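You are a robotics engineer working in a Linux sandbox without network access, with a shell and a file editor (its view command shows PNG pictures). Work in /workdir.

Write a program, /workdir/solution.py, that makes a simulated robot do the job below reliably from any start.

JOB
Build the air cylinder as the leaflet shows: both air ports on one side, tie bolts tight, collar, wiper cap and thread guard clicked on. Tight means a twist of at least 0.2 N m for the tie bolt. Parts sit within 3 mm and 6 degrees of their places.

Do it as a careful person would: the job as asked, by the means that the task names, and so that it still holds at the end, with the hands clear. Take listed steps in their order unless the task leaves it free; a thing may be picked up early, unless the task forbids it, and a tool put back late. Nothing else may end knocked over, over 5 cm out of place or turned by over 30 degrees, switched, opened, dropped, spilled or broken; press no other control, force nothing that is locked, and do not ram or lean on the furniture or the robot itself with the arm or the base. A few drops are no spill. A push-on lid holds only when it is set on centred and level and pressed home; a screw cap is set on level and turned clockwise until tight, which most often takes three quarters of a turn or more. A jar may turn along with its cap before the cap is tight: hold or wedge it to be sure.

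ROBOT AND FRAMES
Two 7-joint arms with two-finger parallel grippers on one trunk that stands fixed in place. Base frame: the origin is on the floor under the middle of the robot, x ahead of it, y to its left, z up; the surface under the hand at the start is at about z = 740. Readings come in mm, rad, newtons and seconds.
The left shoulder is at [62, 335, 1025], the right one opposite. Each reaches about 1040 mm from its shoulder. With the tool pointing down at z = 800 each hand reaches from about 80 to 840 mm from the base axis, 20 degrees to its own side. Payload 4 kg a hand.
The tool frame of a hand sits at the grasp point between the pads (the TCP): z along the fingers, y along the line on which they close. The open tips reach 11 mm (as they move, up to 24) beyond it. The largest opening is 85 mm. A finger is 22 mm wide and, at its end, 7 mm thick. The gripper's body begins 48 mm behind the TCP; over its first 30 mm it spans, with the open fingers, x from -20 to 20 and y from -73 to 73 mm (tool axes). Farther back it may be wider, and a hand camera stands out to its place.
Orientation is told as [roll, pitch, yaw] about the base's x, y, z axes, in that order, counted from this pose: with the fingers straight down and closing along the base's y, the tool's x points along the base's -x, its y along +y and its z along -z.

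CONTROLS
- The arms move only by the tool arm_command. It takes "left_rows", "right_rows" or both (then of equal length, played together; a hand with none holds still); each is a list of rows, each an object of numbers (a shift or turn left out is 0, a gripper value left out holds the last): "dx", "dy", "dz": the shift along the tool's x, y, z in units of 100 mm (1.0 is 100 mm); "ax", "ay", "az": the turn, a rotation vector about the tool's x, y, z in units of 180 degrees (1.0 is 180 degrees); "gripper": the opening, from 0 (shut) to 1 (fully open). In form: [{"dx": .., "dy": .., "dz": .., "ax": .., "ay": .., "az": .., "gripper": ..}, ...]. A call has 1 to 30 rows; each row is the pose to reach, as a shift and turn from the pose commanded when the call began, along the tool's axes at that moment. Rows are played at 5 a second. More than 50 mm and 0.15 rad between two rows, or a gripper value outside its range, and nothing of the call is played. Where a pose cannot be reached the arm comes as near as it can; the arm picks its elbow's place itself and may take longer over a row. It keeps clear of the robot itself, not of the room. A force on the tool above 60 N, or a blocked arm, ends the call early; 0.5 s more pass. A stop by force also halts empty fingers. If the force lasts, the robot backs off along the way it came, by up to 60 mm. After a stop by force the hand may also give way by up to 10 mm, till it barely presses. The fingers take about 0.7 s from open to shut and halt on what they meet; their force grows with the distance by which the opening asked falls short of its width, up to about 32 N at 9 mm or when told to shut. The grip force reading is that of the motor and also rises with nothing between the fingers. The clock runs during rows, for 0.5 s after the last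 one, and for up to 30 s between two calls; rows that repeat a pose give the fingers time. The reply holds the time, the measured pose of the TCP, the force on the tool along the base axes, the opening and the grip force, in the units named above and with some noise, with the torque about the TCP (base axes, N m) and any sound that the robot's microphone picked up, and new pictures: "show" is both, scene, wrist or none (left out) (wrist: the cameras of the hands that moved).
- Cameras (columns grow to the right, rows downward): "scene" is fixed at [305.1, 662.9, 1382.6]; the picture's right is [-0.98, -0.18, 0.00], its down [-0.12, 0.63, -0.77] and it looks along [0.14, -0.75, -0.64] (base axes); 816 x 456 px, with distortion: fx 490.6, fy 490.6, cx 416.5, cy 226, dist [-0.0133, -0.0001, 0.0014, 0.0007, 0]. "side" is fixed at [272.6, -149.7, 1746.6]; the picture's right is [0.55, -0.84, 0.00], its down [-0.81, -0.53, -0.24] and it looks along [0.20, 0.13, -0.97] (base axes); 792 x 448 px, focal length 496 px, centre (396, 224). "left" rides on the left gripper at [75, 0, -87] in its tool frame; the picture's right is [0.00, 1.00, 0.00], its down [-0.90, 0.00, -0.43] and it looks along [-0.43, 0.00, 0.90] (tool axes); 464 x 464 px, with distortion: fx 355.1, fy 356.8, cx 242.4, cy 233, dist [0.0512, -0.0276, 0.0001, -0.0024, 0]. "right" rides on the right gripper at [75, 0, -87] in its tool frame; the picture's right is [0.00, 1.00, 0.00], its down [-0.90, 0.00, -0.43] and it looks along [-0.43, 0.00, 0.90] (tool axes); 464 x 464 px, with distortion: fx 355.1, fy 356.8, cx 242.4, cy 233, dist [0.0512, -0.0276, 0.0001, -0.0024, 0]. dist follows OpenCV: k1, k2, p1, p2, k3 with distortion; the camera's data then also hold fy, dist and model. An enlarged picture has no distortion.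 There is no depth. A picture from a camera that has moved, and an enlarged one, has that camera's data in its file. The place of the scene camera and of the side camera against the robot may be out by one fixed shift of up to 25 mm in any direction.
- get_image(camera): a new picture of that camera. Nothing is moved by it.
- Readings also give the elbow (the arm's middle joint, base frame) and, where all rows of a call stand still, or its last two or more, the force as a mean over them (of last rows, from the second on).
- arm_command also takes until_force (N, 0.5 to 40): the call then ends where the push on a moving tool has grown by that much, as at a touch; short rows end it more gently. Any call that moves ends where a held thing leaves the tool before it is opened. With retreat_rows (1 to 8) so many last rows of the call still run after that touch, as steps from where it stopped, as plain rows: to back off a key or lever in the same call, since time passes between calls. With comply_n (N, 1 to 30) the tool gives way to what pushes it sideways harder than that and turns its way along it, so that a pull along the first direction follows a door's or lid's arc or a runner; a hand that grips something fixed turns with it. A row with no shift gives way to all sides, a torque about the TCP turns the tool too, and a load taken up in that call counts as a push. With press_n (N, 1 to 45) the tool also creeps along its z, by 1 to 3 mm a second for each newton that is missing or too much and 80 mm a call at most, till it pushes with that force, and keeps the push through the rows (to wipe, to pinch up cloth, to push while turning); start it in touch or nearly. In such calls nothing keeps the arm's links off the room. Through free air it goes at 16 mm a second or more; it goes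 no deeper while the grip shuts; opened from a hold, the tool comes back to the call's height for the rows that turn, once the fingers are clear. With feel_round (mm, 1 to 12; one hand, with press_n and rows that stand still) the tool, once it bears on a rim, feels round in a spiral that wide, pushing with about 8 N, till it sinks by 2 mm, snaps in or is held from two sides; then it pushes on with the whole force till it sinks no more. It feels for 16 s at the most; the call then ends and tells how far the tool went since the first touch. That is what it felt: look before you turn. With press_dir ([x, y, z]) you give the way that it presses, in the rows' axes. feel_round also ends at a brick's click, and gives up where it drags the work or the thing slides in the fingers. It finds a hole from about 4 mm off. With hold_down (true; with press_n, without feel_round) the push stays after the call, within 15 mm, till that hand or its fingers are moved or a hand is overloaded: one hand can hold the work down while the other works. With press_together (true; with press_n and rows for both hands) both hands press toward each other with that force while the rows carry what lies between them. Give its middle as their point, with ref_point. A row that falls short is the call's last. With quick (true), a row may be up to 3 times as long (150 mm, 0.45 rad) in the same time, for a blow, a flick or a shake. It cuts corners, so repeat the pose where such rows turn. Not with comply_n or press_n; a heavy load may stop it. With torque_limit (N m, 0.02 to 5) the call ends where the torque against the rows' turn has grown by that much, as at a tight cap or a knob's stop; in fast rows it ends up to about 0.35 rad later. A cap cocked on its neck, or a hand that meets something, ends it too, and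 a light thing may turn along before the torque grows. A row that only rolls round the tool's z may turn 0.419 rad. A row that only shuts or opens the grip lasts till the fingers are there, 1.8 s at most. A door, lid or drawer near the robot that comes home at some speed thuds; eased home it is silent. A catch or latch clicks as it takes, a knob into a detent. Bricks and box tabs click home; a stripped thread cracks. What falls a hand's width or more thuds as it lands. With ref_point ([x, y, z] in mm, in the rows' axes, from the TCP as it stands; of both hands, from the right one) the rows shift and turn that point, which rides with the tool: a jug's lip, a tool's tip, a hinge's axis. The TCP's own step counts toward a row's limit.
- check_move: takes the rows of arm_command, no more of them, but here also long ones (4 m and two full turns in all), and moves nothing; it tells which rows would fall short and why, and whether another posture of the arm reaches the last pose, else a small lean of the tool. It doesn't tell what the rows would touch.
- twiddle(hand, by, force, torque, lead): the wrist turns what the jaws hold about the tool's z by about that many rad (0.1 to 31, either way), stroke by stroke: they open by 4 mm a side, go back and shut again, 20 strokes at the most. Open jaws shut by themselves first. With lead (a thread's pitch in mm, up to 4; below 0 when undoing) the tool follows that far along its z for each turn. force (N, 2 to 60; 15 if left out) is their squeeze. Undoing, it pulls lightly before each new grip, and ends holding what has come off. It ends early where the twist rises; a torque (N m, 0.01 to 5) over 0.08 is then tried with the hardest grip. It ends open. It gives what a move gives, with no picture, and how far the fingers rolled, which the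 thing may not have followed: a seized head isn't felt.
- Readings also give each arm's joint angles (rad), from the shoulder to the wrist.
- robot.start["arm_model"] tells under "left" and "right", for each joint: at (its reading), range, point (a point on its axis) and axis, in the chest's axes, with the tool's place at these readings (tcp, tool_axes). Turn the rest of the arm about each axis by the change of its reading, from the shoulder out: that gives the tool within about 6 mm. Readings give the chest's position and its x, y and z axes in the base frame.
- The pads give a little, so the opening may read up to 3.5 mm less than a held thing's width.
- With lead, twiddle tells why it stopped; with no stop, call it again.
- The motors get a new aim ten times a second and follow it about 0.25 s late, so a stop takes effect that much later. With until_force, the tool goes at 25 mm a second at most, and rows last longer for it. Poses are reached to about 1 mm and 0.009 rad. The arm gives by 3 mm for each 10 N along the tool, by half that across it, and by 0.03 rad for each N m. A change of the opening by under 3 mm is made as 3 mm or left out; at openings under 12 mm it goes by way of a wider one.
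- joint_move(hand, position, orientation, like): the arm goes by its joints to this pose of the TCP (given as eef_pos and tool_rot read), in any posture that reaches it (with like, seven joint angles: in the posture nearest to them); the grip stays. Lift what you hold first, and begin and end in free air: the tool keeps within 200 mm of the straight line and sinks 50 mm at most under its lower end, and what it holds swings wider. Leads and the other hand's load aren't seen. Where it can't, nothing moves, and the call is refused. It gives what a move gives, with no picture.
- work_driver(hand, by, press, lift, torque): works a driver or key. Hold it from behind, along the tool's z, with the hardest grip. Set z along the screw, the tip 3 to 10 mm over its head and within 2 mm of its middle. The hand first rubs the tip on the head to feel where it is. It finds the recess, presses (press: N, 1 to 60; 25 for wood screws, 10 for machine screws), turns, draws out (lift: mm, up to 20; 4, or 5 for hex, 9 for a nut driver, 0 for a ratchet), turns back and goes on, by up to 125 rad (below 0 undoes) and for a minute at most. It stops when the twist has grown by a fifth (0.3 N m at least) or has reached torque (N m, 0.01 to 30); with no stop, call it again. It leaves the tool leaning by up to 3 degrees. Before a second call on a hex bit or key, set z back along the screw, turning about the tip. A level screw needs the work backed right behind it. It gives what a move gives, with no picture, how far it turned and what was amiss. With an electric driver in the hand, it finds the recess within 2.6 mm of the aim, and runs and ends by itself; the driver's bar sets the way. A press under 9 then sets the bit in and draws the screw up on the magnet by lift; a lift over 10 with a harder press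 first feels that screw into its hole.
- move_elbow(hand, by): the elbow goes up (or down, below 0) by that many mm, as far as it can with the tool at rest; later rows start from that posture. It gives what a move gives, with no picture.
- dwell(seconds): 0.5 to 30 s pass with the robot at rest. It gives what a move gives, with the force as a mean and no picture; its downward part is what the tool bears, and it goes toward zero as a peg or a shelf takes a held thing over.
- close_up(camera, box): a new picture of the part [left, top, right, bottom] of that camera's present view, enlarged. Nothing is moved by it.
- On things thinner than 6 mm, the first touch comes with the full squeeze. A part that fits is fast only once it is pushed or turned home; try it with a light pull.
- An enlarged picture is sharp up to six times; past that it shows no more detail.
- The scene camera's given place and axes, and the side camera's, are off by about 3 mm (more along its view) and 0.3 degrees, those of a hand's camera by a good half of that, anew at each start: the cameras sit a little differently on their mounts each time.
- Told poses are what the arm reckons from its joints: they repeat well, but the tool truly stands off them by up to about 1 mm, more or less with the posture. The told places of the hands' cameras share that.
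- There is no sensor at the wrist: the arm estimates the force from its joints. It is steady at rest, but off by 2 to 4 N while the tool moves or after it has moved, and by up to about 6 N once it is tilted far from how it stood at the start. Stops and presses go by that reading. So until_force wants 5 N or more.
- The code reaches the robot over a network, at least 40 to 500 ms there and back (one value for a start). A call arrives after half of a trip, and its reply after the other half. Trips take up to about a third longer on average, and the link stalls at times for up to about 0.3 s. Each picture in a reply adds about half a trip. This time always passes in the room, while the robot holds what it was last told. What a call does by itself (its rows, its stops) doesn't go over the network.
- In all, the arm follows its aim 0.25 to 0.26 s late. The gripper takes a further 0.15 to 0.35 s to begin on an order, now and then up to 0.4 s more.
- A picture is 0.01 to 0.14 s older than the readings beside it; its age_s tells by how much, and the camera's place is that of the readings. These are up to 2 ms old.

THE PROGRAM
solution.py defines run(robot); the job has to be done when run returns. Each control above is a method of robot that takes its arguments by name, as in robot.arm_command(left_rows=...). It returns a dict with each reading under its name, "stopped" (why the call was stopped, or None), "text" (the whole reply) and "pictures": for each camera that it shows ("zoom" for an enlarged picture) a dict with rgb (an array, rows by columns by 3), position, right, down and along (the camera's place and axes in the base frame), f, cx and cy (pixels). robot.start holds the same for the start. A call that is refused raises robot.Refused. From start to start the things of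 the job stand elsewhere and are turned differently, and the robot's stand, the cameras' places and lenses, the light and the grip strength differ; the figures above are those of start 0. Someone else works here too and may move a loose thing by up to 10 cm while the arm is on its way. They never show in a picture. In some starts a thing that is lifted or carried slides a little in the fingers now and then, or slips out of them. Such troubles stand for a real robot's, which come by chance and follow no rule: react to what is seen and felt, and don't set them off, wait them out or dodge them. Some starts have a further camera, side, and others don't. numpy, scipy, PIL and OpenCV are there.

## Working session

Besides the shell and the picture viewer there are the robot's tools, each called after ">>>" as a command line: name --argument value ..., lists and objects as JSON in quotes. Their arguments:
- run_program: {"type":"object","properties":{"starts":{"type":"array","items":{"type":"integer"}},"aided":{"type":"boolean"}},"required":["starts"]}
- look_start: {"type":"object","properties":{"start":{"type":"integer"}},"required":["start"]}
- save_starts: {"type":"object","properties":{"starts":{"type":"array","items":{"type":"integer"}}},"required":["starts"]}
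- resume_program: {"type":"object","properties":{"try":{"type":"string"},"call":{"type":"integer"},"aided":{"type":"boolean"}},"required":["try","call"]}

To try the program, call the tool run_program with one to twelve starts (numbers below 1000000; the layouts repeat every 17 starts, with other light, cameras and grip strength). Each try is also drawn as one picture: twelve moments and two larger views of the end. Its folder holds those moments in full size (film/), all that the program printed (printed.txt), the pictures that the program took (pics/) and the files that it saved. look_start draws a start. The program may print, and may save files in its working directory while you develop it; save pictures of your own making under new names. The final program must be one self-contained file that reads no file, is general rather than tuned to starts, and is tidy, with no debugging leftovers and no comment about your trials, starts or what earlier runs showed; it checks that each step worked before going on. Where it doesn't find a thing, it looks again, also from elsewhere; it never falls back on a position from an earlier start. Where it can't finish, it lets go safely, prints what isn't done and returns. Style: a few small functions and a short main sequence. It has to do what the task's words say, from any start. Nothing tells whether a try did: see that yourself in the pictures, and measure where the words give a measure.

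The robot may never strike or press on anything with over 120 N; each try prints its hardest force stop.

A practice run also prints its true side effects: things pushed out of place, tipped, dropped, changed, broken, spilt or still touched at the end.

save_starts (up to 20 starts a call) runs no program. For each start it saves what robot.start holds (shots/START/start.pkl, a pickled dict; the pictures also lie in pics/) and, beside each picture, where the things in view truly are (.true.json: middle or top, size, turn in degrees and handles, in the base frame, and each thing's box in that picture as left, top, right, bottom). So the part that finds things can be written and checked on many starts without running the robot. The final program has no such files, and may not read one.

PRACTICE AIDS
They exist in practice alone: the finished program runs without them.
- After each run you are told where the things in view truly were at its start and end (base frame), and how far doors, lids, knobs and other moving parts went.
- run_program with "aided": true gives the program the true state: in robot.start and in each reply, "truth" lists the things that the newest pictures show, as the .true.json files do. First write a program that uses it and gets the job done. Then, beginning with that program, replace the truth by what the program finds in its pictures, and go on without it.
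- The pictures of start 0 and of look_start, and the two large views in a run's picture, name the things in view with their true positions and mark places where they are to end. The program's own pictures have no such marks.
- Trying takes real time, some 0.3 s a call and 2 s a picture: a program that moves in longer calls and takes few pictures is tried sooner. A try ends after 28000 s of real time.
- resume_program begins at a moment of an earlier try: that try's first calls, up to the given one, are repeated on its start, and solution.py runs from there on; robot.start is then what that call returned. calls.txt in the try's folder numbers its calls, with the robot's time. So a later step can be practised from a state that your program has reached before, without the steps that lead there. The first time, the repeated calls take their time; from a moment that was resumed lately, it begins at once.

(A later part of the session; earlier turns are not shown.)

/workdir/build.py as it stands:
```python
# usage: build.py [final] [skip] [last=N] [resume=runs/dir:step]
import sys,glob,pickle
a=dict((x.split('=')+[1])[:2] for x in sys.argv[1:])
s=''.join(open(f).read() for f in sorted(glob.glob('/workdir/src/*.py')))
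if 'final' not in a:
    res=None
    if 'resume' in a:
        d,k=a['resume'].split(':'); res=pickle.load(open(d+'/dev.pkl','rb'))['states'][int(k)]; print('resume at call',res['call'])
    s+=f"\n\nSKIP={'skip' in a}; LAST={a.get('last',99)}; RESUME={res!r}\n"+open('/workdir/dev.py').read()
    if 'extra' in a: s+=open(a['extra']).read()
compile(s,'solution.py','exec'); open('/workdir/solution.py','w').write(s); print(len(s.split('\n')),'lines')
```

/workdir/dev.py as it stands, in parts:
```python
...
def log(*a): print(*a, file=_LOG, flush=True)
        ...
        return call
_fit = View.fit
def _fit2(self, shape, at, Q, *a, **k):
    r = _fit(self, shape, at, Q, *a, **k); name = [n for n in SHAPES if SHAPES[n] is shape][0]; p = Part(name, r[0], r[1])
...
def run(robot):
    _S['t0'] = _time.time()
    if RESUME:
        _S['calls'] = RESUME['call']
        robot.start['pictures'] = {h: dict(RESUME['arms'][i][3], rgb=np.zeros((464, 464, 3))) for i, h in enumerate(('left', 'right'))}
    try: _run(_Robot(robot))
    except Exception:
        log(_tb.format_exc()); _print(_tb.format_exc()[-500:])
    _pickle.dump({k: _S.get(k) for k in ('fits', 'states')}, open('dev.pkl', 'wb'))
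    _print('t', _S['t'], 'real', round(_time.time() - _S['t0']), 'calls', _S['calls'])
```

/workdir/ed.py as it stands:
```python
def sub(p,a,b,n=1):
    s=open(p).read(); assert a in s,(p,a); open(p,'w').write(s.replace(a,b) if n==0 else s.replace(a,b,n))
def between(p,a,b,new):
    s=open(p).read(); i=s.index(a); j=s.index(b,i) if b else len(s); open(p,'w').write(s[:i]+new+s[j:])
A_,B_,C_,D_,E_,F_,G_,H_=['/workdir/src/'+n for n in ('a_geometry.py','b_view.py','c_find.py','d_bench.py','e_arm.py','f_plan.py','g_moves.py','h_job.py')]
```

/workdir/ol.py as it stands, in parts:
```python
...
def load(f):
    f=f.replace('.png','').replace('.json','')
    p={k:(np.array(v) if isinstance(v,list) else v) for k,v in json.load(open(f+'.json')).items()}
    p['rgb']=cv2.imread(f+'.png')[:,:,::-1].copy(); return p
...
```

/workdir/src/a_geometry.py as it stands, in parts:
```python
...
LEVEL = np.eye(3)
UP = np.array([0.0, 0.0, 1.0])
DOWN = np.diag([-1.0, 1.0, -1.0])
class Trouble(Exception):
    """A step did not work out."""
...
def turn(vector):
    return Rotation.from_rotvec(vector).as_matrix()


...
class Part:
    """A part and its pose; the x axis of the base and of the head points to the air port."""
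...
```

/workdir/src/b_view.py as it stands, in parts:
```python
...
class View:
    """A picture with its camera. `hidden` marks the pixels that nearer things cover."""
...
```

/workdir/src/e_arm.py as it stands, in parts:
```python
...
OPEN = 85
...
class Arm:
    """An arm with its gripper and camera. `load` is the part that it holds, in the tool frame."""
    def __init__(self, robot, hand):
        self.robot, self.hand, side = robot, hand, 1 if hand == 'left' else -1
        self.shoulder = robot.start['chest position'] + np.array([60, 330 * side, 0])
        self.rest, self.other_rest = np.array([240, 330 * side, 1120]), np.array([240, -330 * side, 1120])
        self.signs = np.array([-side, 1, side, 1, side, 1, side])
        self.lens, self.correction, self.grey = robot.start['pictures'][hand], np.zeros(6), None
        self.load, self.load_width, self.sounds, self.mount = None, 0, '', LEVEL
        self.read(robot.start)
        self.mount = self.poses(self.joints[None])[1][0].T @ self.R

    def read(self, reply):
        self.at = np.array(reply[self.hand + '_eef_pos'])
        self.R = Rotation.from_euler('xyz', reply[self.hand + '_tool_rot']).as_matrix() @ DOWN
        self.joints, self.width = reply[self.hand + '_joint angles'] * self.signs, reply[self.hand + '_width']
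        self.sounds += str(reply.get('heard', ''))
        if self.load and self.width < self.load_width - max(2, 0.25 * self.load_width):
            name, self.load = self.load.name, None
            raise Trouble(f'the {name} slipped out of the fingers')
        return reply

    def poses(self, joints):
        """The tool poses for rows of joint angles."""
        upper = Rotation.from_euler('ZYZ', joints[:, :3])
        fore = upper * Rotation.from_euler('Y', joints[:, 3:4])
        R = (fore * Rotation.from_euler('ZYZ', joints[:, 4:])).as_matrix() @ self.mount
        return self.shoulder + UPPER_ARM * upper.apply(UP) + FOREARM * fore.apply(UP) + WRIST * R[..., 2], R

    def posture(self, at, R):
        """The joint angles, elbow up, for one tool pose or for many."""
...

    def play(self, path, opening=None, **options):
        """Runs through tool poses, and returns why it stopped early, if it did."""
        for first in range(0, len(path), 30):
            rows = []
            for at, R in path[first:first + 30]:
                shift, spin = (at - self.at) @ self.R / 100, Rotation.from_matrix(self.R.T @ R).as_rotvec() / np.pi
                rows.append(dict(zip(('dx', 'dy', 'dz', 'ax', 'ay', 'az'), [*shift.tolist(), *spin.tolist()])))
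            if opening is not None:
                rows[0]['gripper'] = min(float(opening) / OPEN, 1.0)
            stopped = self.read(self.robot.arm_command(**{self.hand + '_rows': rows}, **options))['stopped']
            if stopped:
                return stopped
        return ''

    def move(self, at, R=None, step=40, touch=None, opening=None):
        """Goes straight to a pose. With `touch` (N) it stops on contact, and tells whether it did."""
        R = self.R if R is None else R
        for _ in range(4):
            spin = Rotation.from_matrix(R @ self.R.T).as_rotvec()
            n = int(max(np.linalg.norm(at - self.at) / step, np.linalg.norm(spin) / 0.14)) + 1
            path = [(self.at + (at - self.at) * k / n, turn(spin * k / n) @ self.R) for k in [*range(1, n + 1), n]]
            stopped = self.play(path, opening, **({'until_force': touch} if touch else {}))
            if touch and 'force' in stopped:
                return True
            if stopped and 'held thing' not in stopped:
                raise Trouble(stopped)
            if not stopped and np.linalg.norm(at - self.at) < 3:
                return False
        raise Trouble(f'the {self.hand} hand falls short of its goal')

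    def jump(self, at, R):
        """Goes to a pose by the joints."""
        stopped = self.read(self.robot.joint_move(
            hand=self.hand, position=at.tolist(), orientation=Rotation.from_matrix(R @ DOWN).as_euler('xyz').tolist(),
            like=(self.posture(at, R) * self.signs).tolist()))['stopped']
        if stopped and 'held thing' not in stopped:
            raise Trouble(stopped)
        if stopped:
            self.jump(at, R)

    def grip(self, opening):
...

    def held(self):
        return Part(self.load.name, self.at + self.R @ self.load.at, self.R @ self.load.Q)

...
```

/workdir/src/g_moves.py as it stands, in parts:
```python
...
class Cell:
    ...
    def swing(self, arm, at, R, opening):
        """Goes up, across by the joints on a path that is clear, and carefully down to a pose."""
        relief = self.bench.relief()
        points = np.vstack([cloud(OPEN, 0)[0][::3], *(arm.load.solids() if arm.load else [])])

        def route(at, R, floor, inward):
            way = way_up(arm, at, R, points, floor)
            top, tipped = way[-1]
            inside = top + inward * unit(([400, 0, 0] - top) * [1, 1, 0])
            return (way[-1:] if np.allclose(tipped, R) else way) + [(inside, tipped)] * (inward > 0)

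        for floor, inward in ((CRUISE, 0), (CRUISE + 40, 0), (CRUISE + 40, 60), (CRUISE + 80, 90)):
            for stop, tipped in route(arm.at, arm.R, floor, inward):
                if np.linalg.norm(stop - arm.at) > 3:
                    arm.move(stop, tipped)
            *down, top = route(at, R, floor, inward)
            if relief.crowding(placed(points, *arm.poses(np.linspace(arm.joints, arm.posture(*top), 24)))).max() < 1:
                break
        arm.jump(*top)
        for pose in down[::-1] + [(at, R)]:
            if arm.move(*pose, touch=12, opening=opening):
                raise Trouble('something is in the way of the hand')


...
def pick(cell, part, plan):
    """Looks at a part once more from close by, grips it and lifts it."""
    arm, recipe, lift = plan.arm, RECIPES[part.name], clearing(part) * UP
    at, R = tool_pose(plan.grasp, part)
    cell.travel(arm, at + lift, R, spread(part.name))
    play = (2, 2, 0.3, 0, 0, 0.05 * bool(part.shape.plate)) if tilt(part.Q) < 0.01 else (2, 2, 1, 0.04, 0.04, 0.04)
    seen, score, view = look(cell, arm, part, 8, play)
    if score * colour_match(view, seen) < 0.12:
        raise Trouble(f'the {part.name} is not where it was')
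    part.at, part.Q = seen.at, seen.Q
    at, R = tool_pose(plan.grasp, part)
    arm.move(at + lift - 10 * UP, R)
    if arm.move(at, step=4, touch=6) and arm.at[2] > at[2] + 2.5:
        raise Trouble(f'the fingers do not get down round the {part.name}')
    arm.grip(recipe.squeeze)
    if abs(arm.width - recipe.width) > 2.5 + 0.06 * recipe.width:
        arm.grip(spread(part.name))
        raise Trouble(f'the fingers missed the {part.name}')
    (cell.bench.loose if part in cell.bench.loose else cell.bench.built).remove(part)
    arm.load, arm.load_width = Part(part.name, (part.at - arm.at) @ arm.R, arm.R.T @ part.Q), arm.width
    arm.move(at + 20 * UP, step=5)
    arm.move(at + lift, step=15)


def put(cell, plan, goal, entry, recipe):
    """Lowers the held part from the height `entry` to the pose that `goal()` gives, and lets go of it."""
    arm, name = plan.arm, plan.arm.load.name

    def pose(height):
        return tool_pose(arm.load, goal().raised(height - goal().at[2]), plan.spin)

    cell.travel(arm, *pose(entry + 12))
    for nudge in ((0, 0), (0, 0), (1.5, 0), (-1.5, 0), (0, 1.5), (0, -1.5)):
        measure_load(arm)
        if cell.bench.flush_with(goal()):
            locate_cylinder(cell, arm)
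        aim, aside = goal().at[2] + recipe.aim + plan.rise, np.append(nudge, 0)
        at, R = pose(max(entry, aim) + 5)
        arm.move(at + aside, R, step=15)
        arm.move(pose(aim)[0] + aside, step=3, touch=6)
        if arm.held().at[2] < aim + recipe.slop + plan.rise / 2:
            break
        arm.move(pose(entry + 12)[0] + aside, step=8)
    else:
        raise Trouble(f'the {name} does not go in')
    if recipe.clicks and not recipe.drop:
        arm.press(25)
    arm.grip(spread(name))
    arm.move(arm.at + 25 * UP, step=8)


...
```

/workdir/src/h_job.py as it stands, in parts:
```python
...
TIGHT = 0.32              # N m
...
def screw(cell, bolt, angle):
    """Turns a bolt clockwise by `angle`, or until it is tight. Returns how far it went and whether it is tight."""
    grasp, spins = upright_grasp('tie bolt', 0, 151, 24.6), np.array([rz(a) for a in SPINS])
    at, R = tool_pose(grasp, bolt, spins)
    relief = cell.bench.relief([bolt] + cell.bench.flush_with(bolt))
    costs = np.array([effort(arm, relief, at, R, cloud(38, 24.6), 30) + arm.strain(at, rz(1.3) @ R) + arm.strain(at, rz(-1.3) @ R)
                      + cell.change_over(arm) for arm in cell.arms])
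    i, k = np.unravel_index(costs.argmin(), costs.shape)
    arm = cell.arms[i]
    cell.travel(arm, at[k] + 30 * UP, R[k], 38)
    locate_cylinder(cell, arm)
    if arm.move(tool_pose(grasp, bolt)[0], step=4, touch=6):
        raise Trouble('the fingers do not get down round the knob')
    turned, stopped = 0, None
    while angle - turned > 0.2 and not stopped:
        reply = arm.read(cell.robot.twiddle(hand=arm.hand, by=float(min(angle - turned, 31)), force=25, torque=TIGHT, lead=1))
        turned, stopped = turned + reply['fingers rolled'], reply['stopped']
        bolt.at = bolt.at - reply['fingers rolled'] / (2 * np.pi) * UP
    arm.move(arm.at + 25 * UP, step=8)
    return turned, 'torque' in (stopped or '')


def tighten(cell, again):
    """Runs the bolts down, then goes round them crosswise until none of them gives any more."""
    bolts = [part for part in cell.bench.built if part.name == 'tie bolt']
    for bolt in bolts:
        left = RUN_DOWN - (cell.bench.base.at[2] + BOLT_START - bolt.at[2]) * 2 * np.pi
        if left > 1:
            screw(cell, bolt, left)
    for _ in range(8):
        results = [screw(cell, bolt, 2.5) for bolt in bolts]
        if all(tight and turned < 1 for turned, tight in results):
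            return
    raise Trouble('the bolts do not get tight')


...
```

```bash
cd /workdir; ls runs/027_start34; sed -n 1,100p runs/027_start34/log.txt | cut -c1-200
```

```text
calls.txt
dev.pkl
film
film.png
log.txt
pics
printed.txt
solution.py
==== step 0 get_ready () call 0 t 0 real 0
>> survey 
  #1 joint r t8.1 n0  p[239.8, -330.3, 1119.9] F[0.0, 0.6, -1.9] w85.3
  #2 arm_c r t9.2 n2 until_force=12 p[239.9, -330.3, 1119.8] F[0.3, 0.9, -1.8] w85.3
  #3 joint l t17.5 n0  p[239.9, 329.6, 1120.5] F[1.4, -0.4, -0.8] w85.3
  #4 arm_c l t18.6 n2 until_force=12 p[240.0, 330.8, 1119.2] F[0.1, 0.7, -0.9] w85.3
  #5 joint l t21.7 n0  p[419.7, 179.3, 1079.3] F[-1.4, 0.9, 2.0] w85.3
  #6 arm_c l t22.9 n2 until_force=12 p[419.5, 180.9, 1079.2] F[-1.4, 0.0, 1.2] w85.3
  #7 get_image left
  #8 joint l t25.9 n0  p[669.7, 180.2, 1078.6] F[-0.6, 0.3, 1.7] w85.3
  #9 arm_c l t27.0 n2 until_force=12 p[669.8, 180.0, 1080.4] F[-0.5, -0.2, 2.4] w85.3
  #10 get_image left
  #11 joint l t30.7 n0  p[419.1, -79.8, 1079.0] F[0.1, 0.6, 1.0] w85.3
  #12 arm_c l t31.9 n2 until_force=12 p[420.5, -80.1, 1079.6] F[-0.5, 0.9, 1.5] w85.3
  #13 get_image left
  #14 joint l t36.6 n0  p[239.5, 330.1, 1120.3] F[0.3, 0.8, -0.8] w85.3
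  #15 arm_c l t37.7 n2 until_force=12 p[239.8, 330.1, 1120.3] F[0.2, 0.9, -0.6] w85.3
  #16 joint r t40.8 n0  p[670.2, -99.3, 1078.6] F[0.1, -0.7, -1.7] w85.3
  #17 arm_c r t42.0 n2 until_force=12 p[669.1, -101.5, 1080.1] F[-0.7, -0.8, -0.9] w85.3
  #18 get_image right
  #19 joint r t44.9 n0  p[689.0, -359.9, 1079.1] F[-1.8, 0.7, -2.4] w85.3
  #20 arm_c r t46.0 n2 until_force=12 p[690.0, -360.2, 1079.4] F[-0.2, 0.4, -3.7] w85.3
  #21 get_image right
  #22 joint r t49.3 n0  p[419.6, -349.9, 1079.4] F[0.0, 1.0, -3.1] w85.3
  #23 arm_c r t50.4 n2 until_force=12 p[420.2, -350.2, 1078.5] F[-0.6, 1.0, -3.9] w85.3
  #24 get_image right
<< survey missing [] rack [563. -42. 740.] base [448. 131. 740.] 0.00; tie bolt [ 563. -113.  745.] 0.00; tie bolt [ 563. -169.  745.] 0.00; tie bolt [ 563. -225.  745.] 0.00; tie bolt [ 563. -281.  7
>> calibrate 
  #25 joint r t66.9 n0  p[400.5, -369.4, 970.3] F[0.0, -1.2, -0.1] w85.3
  #26 arm_c r t72.6 n4 until_force=12 p[399.4, -369.3, 850.7] F[0.0, 0.6, -1.8] w85.3
  #27 close_up right
    fit head [ 404.78 -362.91  740.09] moved [0.88 0.69 0.09] rot [-0.2 -0.   6.4] score 0.78 col 0.95 vis 1.00
  #28 arm_c r t74.9 n5  p[400.1, -369.0, 971.3] F[0.3, 0.8, -3.5] w85.3
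  #29 joint r t80.4 n0  p[436.1, -382.0, 970.5] F[-0.7, -0.4, -1.7] w85.3
  #30 arm_c r t83.6 n3 until_force=12 p[435.9, -382.1, 913.5] F[1.1, 1.0, -1.1] w85.3
  #31 close_up right
    fit head [ 403.9 -363.9  740. ] moved [-0.01 -0.31 -0.  ] rot [ 0.  -0.1  6.4] score 0.83 col 0.94 vis 1.00
  #32 arm_c r t85.5 n3  p[435.6, -381.8, 971.0] F[-2.1, -0.4, -1.5] w85.3
  #33 joint r t87.8 n0  p[410.3, -364.1, 970.4] F[1.5, -1.5, -0.8] w85.3
  #34 arm_c r t93.5 n4 until_force=12 p[410.8, -363.0, 850.7] F[0.0, -1.6, 0.4] w85.3
  #35 close_up right
    fit head [ 404.59 -363.88  740.24] moved [ 0.69 -0.28  0.24] rot [-0.1 -0.1  6.4] score 0.79 col 0.92 vis 1.00
  #36 arm_c r t95.7 n4  p[411.0, -363.0, 971.3] F[0.9, 0.3, -3.1] w85.3
  #37 joint r t100.8 n0  p[403.5, -326.7, 970.6] F[0.1, -0.4, -1.8] w85.3
  #38 arm_c r t104.0 n3 until_force=12 p[404.2, -326.5, 913.7] F[0.1, -1.8, 0.2] w85.3
  #39 close_up right
    fit head [ 405.06 -363.99  740.46] moved [ 1.15 -0.4   0.46] rot [-0.1  0.1  6.4] score 0.66 col 0.99 vis 1.00
<< cal [-0.1  -0.3  -0.04  0.08 -0.15 -0.  ]
>> calibrate 
  #40 arm_c r t106.7 n3  p[404.2, -326.3, 971.3] F[0.9, -0.4, -2.6] w85.3
  #41 joint r t112.1 n0  p[240.3, -330.2, 1119.7] F[1.3, -0.8, -2.1] w85.3
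  #42 arm_c r t113.2 n2 until_force=12 p[239.9, -329.5, 1120.7] F[-0.2, 0.5, -1.3] w85.3
  #43 joint l t120.3 n0  p[441.6, 127.1, 970.2] F[-0.3, 2.1, 1.1] w85.3
  #44 arm_c l t125.7 n4 until_force=12 p[441.6, 127.2, 859.0] F[-1.5, -0.3, 2.7] w85.3
  #45 close_up left
    fit base [448.92 127.93 739.33] moved [ 1.29 -2.76 -0.67] rot [  -0.1   -0.  -179.1] score 0.75 col 0.99 vis 1.00
  #46 arm_c l t127.7 n4  p[441.3, 127.8, 971.1] F[0.8, 0.9, -1.7] w85.3
  #47 joint l t131.8 n0  p[447.8, 93.5, 970.6] F[-0.2, 0.9, -0.1] w85.3
  #48 arm_c l t134.7 n3 until_force=12 p[447.8, 93.7, 922.0] F[-0.4, 1.9, 2.8] w85.3
  #49 close_up left
    fit base [448.66 129.14 738.78] moved [ 1.04 -1.55 -1.22] rot [  -0.    -0.1 -179.2] score 0.83 col 0.92 vis 1.00
  #50 arm_c l t136.5 n3  p[447.3, 94.3, 970.7] F[-1.0, -0.6, 0.3] w85.3
  #51 joint l t141.8 n0  p[454.5, 130.3, 970.6] F[-1.6, 0.9, 1.1] w85.3
  #52 arm_c l t147.2 n4 until_force=12 p[454.2, 131.6, 858.2] F[0.9, -0.4, -0.5] w85.3
  #53 close_up left
    fit base [446.89 129.65 739.23] moved [-0.74 -1.04 -0.77] rot [   0.1   -0.1 -179.2] score 0.85 col 0.96 vis 1.00
  #54 arm_c l t149.2 n4  p[454.6, 131.0, 971.4] F[1.4, 1.0, -0.4] w85.3
  #55 joint l t154.4 n0  p[447.8, 167.3, 970.5] F[-1.4, 1.1, 2.3] w85.3
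  #56 arm_c l t157.3 n3 until_force=12 p[447.1, 168.4, 922.0] F[-1.0, -1.4, 2.4] w85.3
  #57 close_up left
    fit base [446.65 127.71 739.8 ] moved [-0.97 -2.98 -0.2 ] rot [   0.     0.  -179.2] score 0.68 col 1.00 vis 1.00
<< cal [ 1.15 -0.42 -0.93 -0.01 -0.06  0.  ]
==== step 1 mount ('barrel seal', 34) call 57 t 157.3 real 80
>> pick barrel seal [564.82 -39.03 753.7 ] left cost 0.3 lean 0.0 rise 0
  #58 arm_c l t159.5 n3  p[447.2, 168.6, 970.7] F[0.2, -1.2, -0.8] w85.3
  #59 joint l t171.8 n0  p[551.4, -16.0, 970.8] F[0.6, 0.9, 1.2] w85.3
  #60 arm_c l t178.4 n5 until_force=12 p[550.7, -16.2, 828.7] F[-1.0, -0.1, 1.2] w20.0
  #61 close_up left
    fit barrel seal [565.41 -40.26 753.43] moved [ 0.59 -1.23 -0.27] rot [-0.  0.  0.] score 0.64 col 0.44 vis 0.90
  #62 arm_c l t180.0 n2  p[552.6, -17.2, 819.4] F[-2.3, 1.0, 2.2] w20.0
  #63 arm_c l t183.1 n12 until_force=6 p[551.6, -16.8, 778.4] F[0.5, 0.7, 1.0] w20.0
  #64 arm_c l t185.1 n3  p[551.6, -16.8, 778.9] F[-0.1, 0.8, 1.8] w5.2
  #65 arm_c l t186.8 n5  p[552.9, -17.3, 798.2] F[1.8, -0.8, -1.5] w2.9
!! Trouble: the barrel seal slipped out of the fingers
>> survey 
  #66 arm_c l t188.8 n6  p[552.0, -17.3, 970.6] F[-0.5, 0.3, 1.7] w2.9
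  #67 joint l t195.4 n0  p[239.8, 330.3, 1119.7] F[0.9, -0.6, 0.8] w2.9
  #68 arm_c l t196.5 n2 until_force=12 p[240.3, 329.9, 1120.3] F[0.9, 0.5, 0.8] w72.3 HEARD thud
  #69 joint l t199.6 n0  p[419.9, 179.5, 1078.6] F[-2.1, 0.8, 0.9] w84.8 HEARD thud, thud
  #70 arm_c l t200.7 n2 until_force=12 p[419.6, 180.9, 1079.8] F[-2.0, 0.5, 1.2] w84.8
  #71 get_image left
  #72 joint l t203.9 n0  p[669.7, 180.3, 1079.0] F[-3.1, 0.5, 0.8] w84.8
  #73 arm_c l t205.0 n2 until_force=12 p[669.9, 179.3, 1079.0] F[-3.4, 1.2, 0.1] w84.8
  #74 get_image left
  #75 joint l t208.7 n0  p[419.3, -80.5, 1079.6] F[-1.7, 0.9, 2.5] w84.8
  #76 arm_c l t209.8 n2 until_force=12 p[420.1, -79.3, 1078.6] F[-0.5, 1.7, 2.2] w84.8
  #77 get_image left
  #78 joint l t214.5 n0  p[239.9, 329.9, 1119.9] F[1.5, -0.3, 0.4] w84.8
  #79 arm_c l t215.6 n2 until_force=12 p[240.2, 329.9, 1119.8] F[1.5, -0.3, 0.3] w84.8
  #80 joint r t218.9 n0  p[669.9, -99.7, 1079.0] F[0.6, -0.3, -1.3] w85.3
```

View /workdir/runs/027_start34/film.png

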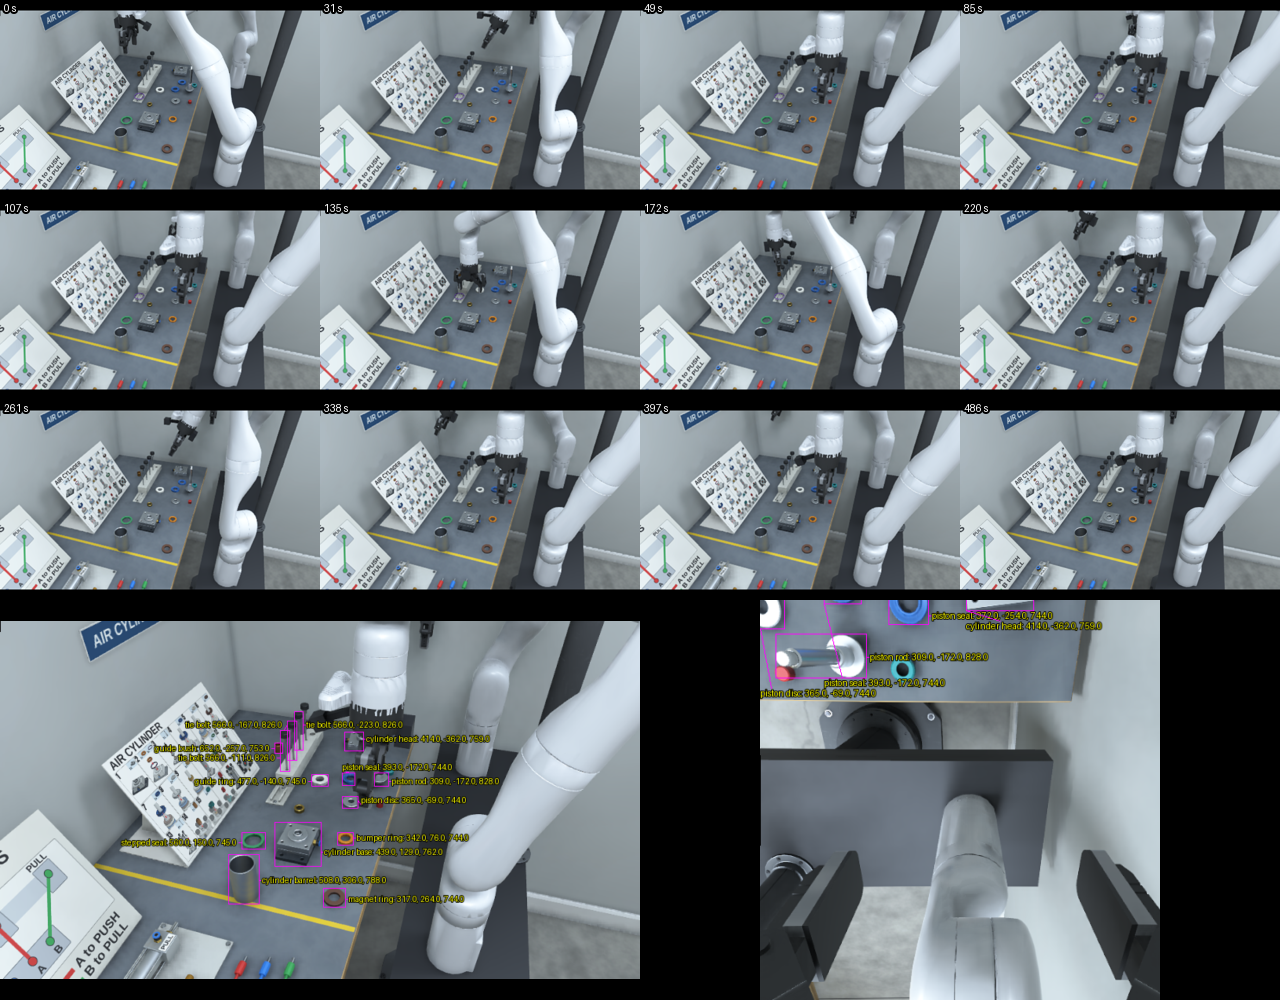

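```bash
cd /workdir; python3 - <<'E'
from ed import *
sub(E_,"self.load, self.load_width, self.sounds, self.mount = None, 0, '', LEVEL\n        self.read(robot.start)\n","self.load, self.sounds, self.mount = None, '', LEVEL\n        self.read(robot.start)\n")
between(E_,"    def read(self, reply):","    def poses(",'''    def read(self, reply, aim=None):
        """Takes in a reply. `aim` is the pose that was commanded; after a stop it is the measured one."""
        self.at = np.array(reply[self.hand + '_eef_pos'])
        self.R = Rotation.from_euler('xyz', reply[self.hand + '_tool_rot']).as_matrix() @ DOWN
        self.aim = aim if aim and not reply['stopped'] else (self.at, self.R)
        self.joints, self.width = reply[self.hand + '_joint angles'] * self.signs, reply[self.hand + '_width']
        self.sounds += str(reply.get('heard', ''))
        if self.load and self.width < 1.2:
            name, self.load = self.load.name, None
            raise Trouble(f'the {name} slipped out of the fingers')
        return reply['stopped'] or ''

''')
between(E_,"    def play(","    def held(",'''    def play(self, path, opening=None, **options):
        """Runs through tool poses, and returns why it stopped early, if it did."""
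        for first in range(0, len(path), 30):
            rows, (start, axes) = [], self.aim
            for at, R in path[first:first + 30]:
                shift, spin = (at - start) @ axes / 100, Rotation.from_matrix(axes.T @ R).as_rotvec() / np.pi
                rows.append(dict(zip(('dx', 'dy', 'dz', 'ax', 'ay', 'az'), [*shift.tolist(), *spin.tolist()])))
            if opening is not None:
                rows[0]['gripper'] = min(float(opening) / OPEN, 1.0)
            reply = self.robot.arm_command(**{self.hand + '_rows': rows}, **options)
            stopped = self.read(reply, None if 'press_n' in options or 'short' in reply['text'] else (at, R))
            if stopped:
                return stopped
        return ''

    def move(self, at, R=None, step=40, touch=None, opening=None):
        """Goes straight to a pose. With `touch` (N) it stops on contact, and tells whether it did."""
        R = self.aim[1] if R is None else R
        for _ in range(4):
            start, axes = self.aim
            spin = Rotation.from_matrix(R @ axes.T).as_rotvec()
            n = int(max(np.linalg.norm(at - start) / step, np.linalg.norm(spin) / 0.14)) + 1
            path = [(start + (at - start) * k / n, turn(spin * k / n) @ axes) for k in [*range(1, n + 1), n]]
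            stopped = self.play(path, opening, **({'until_force': touch} if touch else {}))
            if touch and 'force' in stopped:
                return True
            if stopped and 'held thing' not in stopped:
                raise Trouble(stopped)
            if not stopped and np.linalg.norm(at - self.at) < 7:
                return False
        raise Trouble(f'the {self.hand} hand falls short of its goal')

    def jump(self, at, R):
        """Goes to a pose by the joints."""
        stopped = self.read(self.robot.joint_move(
            hand=self.hand, position=at.tolist(), orientation=Rotation.from_matrix(R @ DOWN).as_euler('xyz').tolist(),
            like=(self.posture(at, R) * self.signs).tolist()), (at, R))
        if stopped and 'held thing' not in stopped:
            raise Trouble(stopped)
        if stopped:
            self.jump(at, R)

    def rise(self, height):
        self.move(self.aim[0] + height * UP, step=8)

    def grip(self, opening):
        self.load = None
        self.play([self.aim] * 3, opening)

    def press(self, force):
        """Pushes straight down with a steady force."""
        self.play([self.aim] * 9, press_n=force, press_dir=(-UP @ self.R).tolist())

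''')
sub(G_,"arm.load, arm.load_width = Part(part.name, (part.at - arm.at) @ arm.R, arm.R.T @ part.Q), arm.width","arm.load = Part(part.name, (part.at - arm.at) @ arm.R, arm.R.T @ part.Q)")
sub(G_,"arm.move(arm.at + 25 * UP, step=8)","arm.rise(25)",0)
sub(H_,"arm.move(arm.at + 25 * UP, step=8)","arm.rise(25)",0)
sub(G_,"for stop, tipped in route(arm.at, arm.R, floor, inward):","for stop, tipped in route(*arm.aim, floor, inward):")
between(H_,"    turned, stopped = 0, None","def tighten",'''    turned, stopped = 0, ''
    while angle - turned > 0.2 and not stopped:
        reply = cell.robot.twiddle(hand=arm.hand, by=float(min(angle - turned, 31)), force=25, torque=TIGHT, lead=1)
        turned, stopped = turned + reply['fingers rolled'], arm.read(reply)
        bolt.at = bolt.at - reply['fingers rolled'] / (2 * np.pi) * UP
    arm.rise(25)
    return turned, 'torque' in stopped


''')
sub('dev.py',"_fit = View.fit\n",'''_read = Arm.read
def _read2(self, reply, aim=None):
    old = getattr(self, 'aim', None)
    try: return _read(self, reply, aim)
    finally:
        if aim and old and not reply['stopped']: _S.setdefault('errs', []).append((np.linalg.norm(aim[0] - old[0]), *(self.at - aim[0]), *Rotation.from_matrix(self.R @ aim[1].T).as_rotvec()))
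        if 'short' in reply['text']: log('   TEXT', [l for l in reply['text'].split('\\n') if 'short' in l])
Arm.read = _read2
_fit = View.fit
''')
sub('dev.py',"('fits', 'states')","('fits', 'states', 'errs')")
E
python3 build.py skip; grep -rh "short" runs/*/printed.txt | cut -c1-250 | sort | uniq | head -3
```

```text
1460 lines
```

>>> run_program --starts '[34,35]'

```text
start 34: the program ran to its end; ended at 587 s after 227 calls; force stops 0; side effects: none; picture: runs/028_start34/film.png
truly, at the start (base frame, mm): cylinder base middle [439.0, 129.0, 762.0], turned -89.0 degrees; barrel seal middle [565.0, -40.0, 755.0], turned -90.0 degrees; bumper ring middle [342.0, 76.0, 744.0], turned -72.0 degrees; piston rod middle [309.0, -172.0, 828.0], turned -171.0 degrees; piston seal middle [372.0, -254.0, 744.0], turned -135.0 degrees; guide ring middle [477.0, -140.0, 745.0], turned -15.0 degrees; magnet ring middle [317.0, 264.0, 744.0], turned 68.0 degrees; piston seal middle [393.0, -172.0, 744.0], turned 82.0 degrees; piston disc middle [365.0, -69.0, 744.0], turned -164.0 degrees; cylinder barrel middle [508.0, 306.0, 788.0], turned 102.0 degrees; stepped seal middle [560.0, 150.0, 745.0], turned 162.0 degrees; cylinder head middle [414.0, -362.0, 759.0], turned 96.0 degrees; guide bush middle [652.0, -257.0, 753.0], turned 63.0 degrees; tie bolt middle [566.0, -111.0, 826.0], turned -90.0 degrees; tie bolt middle [566.0, -167.0, 826.0], turned -90.0 degrees; tie bolt middle [566.0, -223.0, 826.0], turned -90.0 degrees
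truly, at the end (base frame, mm): cylinder base middle [439.0, 129.0, 762.0], turned -89.0 degrees; barrel seal middle [591.0, -34.0, 751.0], turned -31.0 degrees; bumper ring middle [342.0, 76.0, 744.0], turned -72.0 degrees; piston rod middle [309.0, -172.0, 828.0], turned -171.0 degrees; piston seal middle [372.0, -254.0, 744.0], turned -135.0 degrees; guide ring middle [477.0, -140.0, 745.0], turned -15.0 degrees; magnet ring middle [317.0, 264.0, 744.0], turned 68.0 degrees; piston seal middle [393.0, -172.0, 744.0], turned 82.0 degrees; piston disc middle [365.0, -69.0, 744.0], turned -164.0 degrees; cylinder barrel middle [508.0, 306.0, 788.0], turned 102.0 degrees; stepped seal middle [560.0, 150.0, 745.0], turned 162.0 degrees; cylinder head middle [414.0, -362.0, 759.0], turned 96.0 degrees; guide bush middle [652.0, -257.0, 753.0], turned 63.0 degrees; tie bolt middle [566.0, -111.0, 826.0], turned -90.0 degrees; tie bolt middle [566.0, -167.0, 826.0], turned -90.0 degrees; tie bolt middle [566.0, -223.0, 826.0], turned -90.0 degrees
[1#65] Trouble: the fingers missed the barrel seal
[1#100] Trouble: the fingers missed the barrel seal
[1#131] Trouble: the barrel seal is not where it was
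[1#162] Trouble: the barrel seal is not where it was
[1#193] Trouble: the barrel seal is not where it was
[1#224] Trouble: the barrel seal is not where it was
[1#224] Not done: mount the barrel seal; mount the bumper ring; mount the piston rod; mount the pi
t 586.5 real 285 calls 227

start 35: the program ran to its end; ended at 592 s after 229 calls; force stops 0; side effects: none; picture: runs/028_start35/film.png
truly, at the start (base frame, mm): cylinder base middle [443.0, 56.0, 762.0], turned -93.0 degrees; barrel seal middle [565.0, -40.0, 755.0], turned -90.0 degrees; bumper ring middle [445.0, 288.0, 744.0], turned -57.0 degrees; piston rod middle [734.0, -277.0, 828.0], turned 149.0 degrees; piston seal middle [304.0, -208.0, 744.0], turned -150.0 degrees; guide ring middle [454.0, -122.0, 745.0], turned -133.0 degrees; magnet ring middle [427.0, 171.0, 744.0], turned 165.0 degrees; piston seal middle [316.0, -46.0, 744.0], turned 158.0 degrees; piston disc middle [347.0, 59.0, 744.0], turned -172.0 degrees; cylinder barrel middle [588.0, 57.0, 788.0], turned -100.0 degrees; stepped seal middle [585.0, 157.0, 745.0], turned -107.0 degrees; cylinder head middle [421.0, -221.0, 759.0], turned -81.0 degrees; guide bush middle [489.0, -336.0, 753.0], turned -67.0 degrees; tie bolt middle [566.0, -111.0, 826.0], turned -90.0 degrees; tie bolt middle [566.0, -167.0, 826.0], turned -90.0 degrees; tie bolt middle [566.0, -223.0, 826.0], turned -90.0 degrees
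truly, at the end (base frame, mm): cylinder base middle [443.0, 56.0, 762.0], turned -93.0 degrees; barrel seal middle [584.0, -19.0, 749.0], turned -148.0 degrees; bumper ring middle [445.0, 288.0, 744.0], turned -57.0 degrees; piston rod middle [734.0, -277.0, 828.0], turned 149.0 degrees; piston seal middle [304.0, -208.0, 744.0], turned -150.0 degrees; guide ring middle [454.0, -122.0, 745.0], turned -133.0 degrees; magnet ring middle [427.0, 171.0, 744.0], turned 165.0 degrees; piston seal middle [316.0, -46.0, 744.0], turned 158.0 degrees; piston disc middle [347.0, 59.0, 744.0], turned -172.0 degrees; cylinder barrel middle [588.0, 57.0, 788.0], turned -100.0 degrees; stepped seal middle [585.0, 157.0, 745.0], turned -107.0 degrees; cylinder head middle [421.0, -221.0, 759.0], turned -81.0 degrees; guide bush middle [489.0, -336.0, 753.0], turned -67.0 degrees; tie bolt middle [566.0, -111.0, 826.0], turned -90.0 degrees; tie bolt middle [566.0, -167.0, 826.0], turned -90.0 degrees; tie bolt middle [566.0, -223.0, 826.0], turned -90.0 degrees
[1#65] Trouble: the fingers missed the barrel seal
[1#100] Trouble: the fingers missed the barrel seal
[1#131] Trouble: the barrel seal is not where it was
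[1#164] Trouble: the barrel seal is not where it was
[1#195] Trouble: the barrel seal is not where it was
[1#226] Trouble: the barrel seal is not where it was
[1#226] Not done: mount the barrel seal; mount the bumper ring; mount the piston rod; mount the pi
t 591.5 real 271 calls 229
```

```bash
cd /workdir && ls && ls runs | tail -5 && wc -l src/*.py dev.py && cat runs/028_start34/log.txt | cut -c1-260 | tail -75
```

```text
ba.py
ba2.py
benches.pkl
build.py
calL0.npy
cand.pkl
core.py
dev.py
dv.py
ed.py
exp1.py
exp2.py
exp3.py
exp3_full.py
exp4.py
exp5.py
exp_common.py
fitlib.py
lay.py
m1.png
m2.png
meas.py
mont.py
ol.py
pics
runs
shots
solution.py
src
start0
t1.py
t2.py
t3.py
t4.py
t5.py
vt.py
xlib.py
026_start32
026_start33
027_start34
028_start34
028_start35
  197 src/a_geometry.py
  133 src/b_view.py
  132 src/c_find.py
  166 src/d_bench.py
  156 src/e_arm.py
  180 src/f_plan.py
  201 src/g_moves.py
  202 src/h_job.py
   89 dev.py
 1456 total
  #169 joint l t443.1 n0  p[669.8, 179.8, 1078.5] F[-1.8, -0.6, 0.1] w85.3
  #170 arm_c l t444.2 n2 until_force=12 p[669.6, 179.7, 1079.3] F[-1.6, -0.9, 0.2] w85.3
  #171 get_image left
  #172 joint l t447.9 n0  p[419.0, -79.8, 1078.9] F[0.8, 0.3, 1.2] w85.3
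  #173 arm_c l t449.0 n2 until_force=12 p[419.3, -79.8, 1078.8] F[0.8, 0.2, 1.3] w85.3
  #174 get_image left
  #175 joint l t453.7 n0  p[239.7, 330.0, 1120.2] F[2.2, -0.3, 0.0] w85.3
  #176 arm_c l t454.9 n2 until_force=12 p[239.9, 329.7, 1120.2] F[2.6, -0.3, 0.6] w85.3
  #177 joint r t458.1 n0  p[669.9, -99.3, 1078.7] F[1.2, 0.3, -2.5] w84.8
  #178 arm_c r t459.3 n2 until_force=12 p[669.6, -99.8, 1079.2] F[1.1, -0.2, -2.7] w84.8
  #179 get_image right
  #180 joint r t462.2 n0  p[689.9, -360.2, 1079.8] F[1.1, -0.3, -3.4] w84.8
  #181 arm_c r t463.4 n2 until_force=12 p[690.0, -359.6, 1079.1] F[0.9, -0.2, -3.4] w84.8
  #182 get_image right
  #183 joint r t466.6 n0  p[419.6, -350.0, 1078.8] F[0.2, 0.7, -2.6] w84.8
  #184 arm_c r t467.7 n2 until_force=12 p[419.9, -350.0, 1078.6] F[0.2, 0.7, -2.7] w84.8
  #185 get_image right
<< survey missing [] rack [563. -42. 740.] base [447. 128. 740.] 0.00; tie bolt [ 563. -113.  745.] 0.00; tie bolt [ 563. -169.  745.] 0.00; tie bolt [ 563. -225.  745.] 0.00; tie bolt [ 563. -281.  745.] 0.00; stepped seal [559. 150. 740.] 0.00; piston seal [
>> inspect 
  #186 joint r t474.5 n0  p[474.0, 101.3, 972.9] F[0.4, 0.1, -1.2] w84.8
  #187 arm_c r t479.9 n4 until_force=12 p[474.0, 100.8, 863.2] F[0.9, 0.7, -0.1] w84.8
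  #188 close_up right
    fit base [447.1  128.05 739.3 ] moved [-0.08 -0.07 -0.7 ] rot [   0.    -0.  -179.3] score 0.79 col 0.79 vis 1.00
  #189 close_up right
<< inspect None
>> pick barrel seal [566.16 -42.9  753.45] right cost 0.2 lean 0.0 rise 0
  #190 arm_c r t482.6 n4  p[474.3, 101.0, 974.0] F[2.1, -0.9, -1.3] w84.8
  #191 joint r t492.1 n0  p[589.3, -29.9, 970.4] F[0.4, 0.1, -2.3] w84.8
  #192 arm_c r t498.7 n5 until_force=12 p[588.8, -29.4, 828.5] F[0.1, 0.6, -2.1] w19.5
  #193 close_up right
    fit barrel seal [563.81 -50.17 752.45] moved [-2.35 -7.26 -1.  ] rot [0. 0. 0.] score 0.05 col 0.08 vis 0.85
!! Trouble: the barrel seal is not where it was
>> survey 
  #194 arm_c r t500.9 n5  p[589.3, -29.1, 971.3] F[1.5, -0.7, -2.8] w19.5
  #195 joint r t506.3 n0  p[239.9, -330.0, 1119.6] F[2.1, 0.2, -1.3] w19.5
  #196 arm_c r t508.2 n2 until_force=12 p[240.0, -329.9, 1120.1] F[0.9, 0.7, -2.5] w84.8
  #197 joint l t511.0 n0  p[369.7, 240.0, 1078.9] F[-1.2, 0.1, 1.7] w85.3
  #198 arm_c l t512.2 n2 until_force=12 p[369.6, 240.2, 1079.1] F[-1.2, 0.0, 1.5] w85.3
  #199 get_image left
  #200 joint l t515.0 n0  p[620.1, 240.1, 1078.8] F[-0.9, 0.7, 1.4] w85.3
  #201 arm_c l t516.1 n2 until_force=12 p[619.4, 240.4, 1079.6] F[-0.5, 1.0, 1.1] w85.3
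  #202 get_image left
  #203 joint l t520.3 n0  p[369.3, -20.3, 1079.3] F[0.1, 0.6, 1.3] w85.3
  #204 arm_c l t521.4 n2 until_force=12 p[369.6, -20.1, 1079.4] F[0.1, 0.6, 1.4] w85.3
  #205 get_image left
  #206 joint l t526.3 n0  p[239.7, 330.3, 1119.9] F[0.4, -0.4, 0.3] w85.3
  #207 arm_c l t527.5 n2 until_force=12 p[240.1, 330.3, 1119.7] F[0.5, -0.4, 0.4] w85.3
  #208 joint r t530.5 n0  p[619.6, -39.2, 1078.5] F[0.2, 0.0, -2.7] w84.8
  #209 arm_c r t531.6 n2 until_force=12 p[619.8, -40.2, 1079.3] F[-0.6, -0.2, -2.7] w84.8
  #210 get_image right
  #211 joint r t534.7 n0  p[639.9, -300.0, 1079.3] F[1.0, 0.7, -1.0] w84.8
  #212 arm_c r t535.8 n2 until_force=12 p[639.9, -299.9, 1079.2] F[1.2, 0.8, -1.3] w84.8
  #213 get_image right
  #214 joint r t538.8 n0  p[369.6, -289.9, 1079.6] F[1.7, 0.0, -3.0] w84.8
  #215 arm_c r t539.9 n2 until_force=12 p[369.8, -289.9, 1079.6] F[1.5, -0.1, -3.3] w84.8
  #216 get_image right
<< survey missing [] rack [563. -42. 740.] base [447. 128. 740.] 0.00; tie bolt [ 563. -113.  745.] 0.00; tie bolt [ 563. -169.  745.] 0.00; tie bolt [ 563. -225.  745.] 0.00; tie bolt [ 563. -281.  745.] 0.00; stepped seal [561. 149. 740.] 0.00; piston seal [
>> inspect 
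  #217 joint r t552.5 n0  p[474.1, 101.2, 973.1] F[2.4, -0.2, -0.4] w84.8
  #218 arm_c r t557.8 n4 until_force=12 p[473.9, 101.3, 863.6] F[1.7, 0.4, 0.5] w84.8
  #219 close_up right
    fit base [446.85 128.14 739.04] moved [-0.26  0.09 -0.96] rot [   0.    -0.  -179.2] score 0.79 col 0.80 vis 1.00
  #220 close_up right
<< inspect None
>> pick barrel seal [566.16 -42.9  753.45] right cost 0.2 lean 0.0 rise 0
  #221 arm_c r t560.6 n4  p[474.3, 101.2, 973.8] F[1.0, 0.6, -0.3] w84.8
  #222 joint r t570.2 n0  p[589.4, -29.5, 970.6] F[0.2, 1.2, -1.8] w84.8
  #223 arm_c r t576.8 n5 until_force=12 p[589.1, -29.5, 828.7] F[0.9, 1.6, -0.6] w19.5
  #224 close_up right
    fit barrel seal [564.05 -48.74 753.03] moved [-2.12 -5.83 -0.42] rot [-0.  0. -0.] score 0.05 col 0.10 vis 0.86
!! Trouble: the barrel seal is not where it was
!! Not done: mount the barrel seal; mount the bumper ring; mount the piston rod; mount the piston seal; mount the guide ring; mount the magnet ring; mount the piston seal; mount the piston disc; mount the collar; mount the barrel; mount the stepped seal; mount
  #225 arm_c r t578.9 n5  p[589.2, -29.8, 970.6] F[2.0, 0.1, -2.5] w19.5
  #226 joint r t584.4 n0  p[239.8, -330.4, 1120.0] F[0.5, 0.1, -2.0] w19.5
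  #227 arm_c r t586.5 n2 until_force=12 p[240.0, -330.3, 1120.1] F[0.4, 0.1, -2.0] w85.3
```

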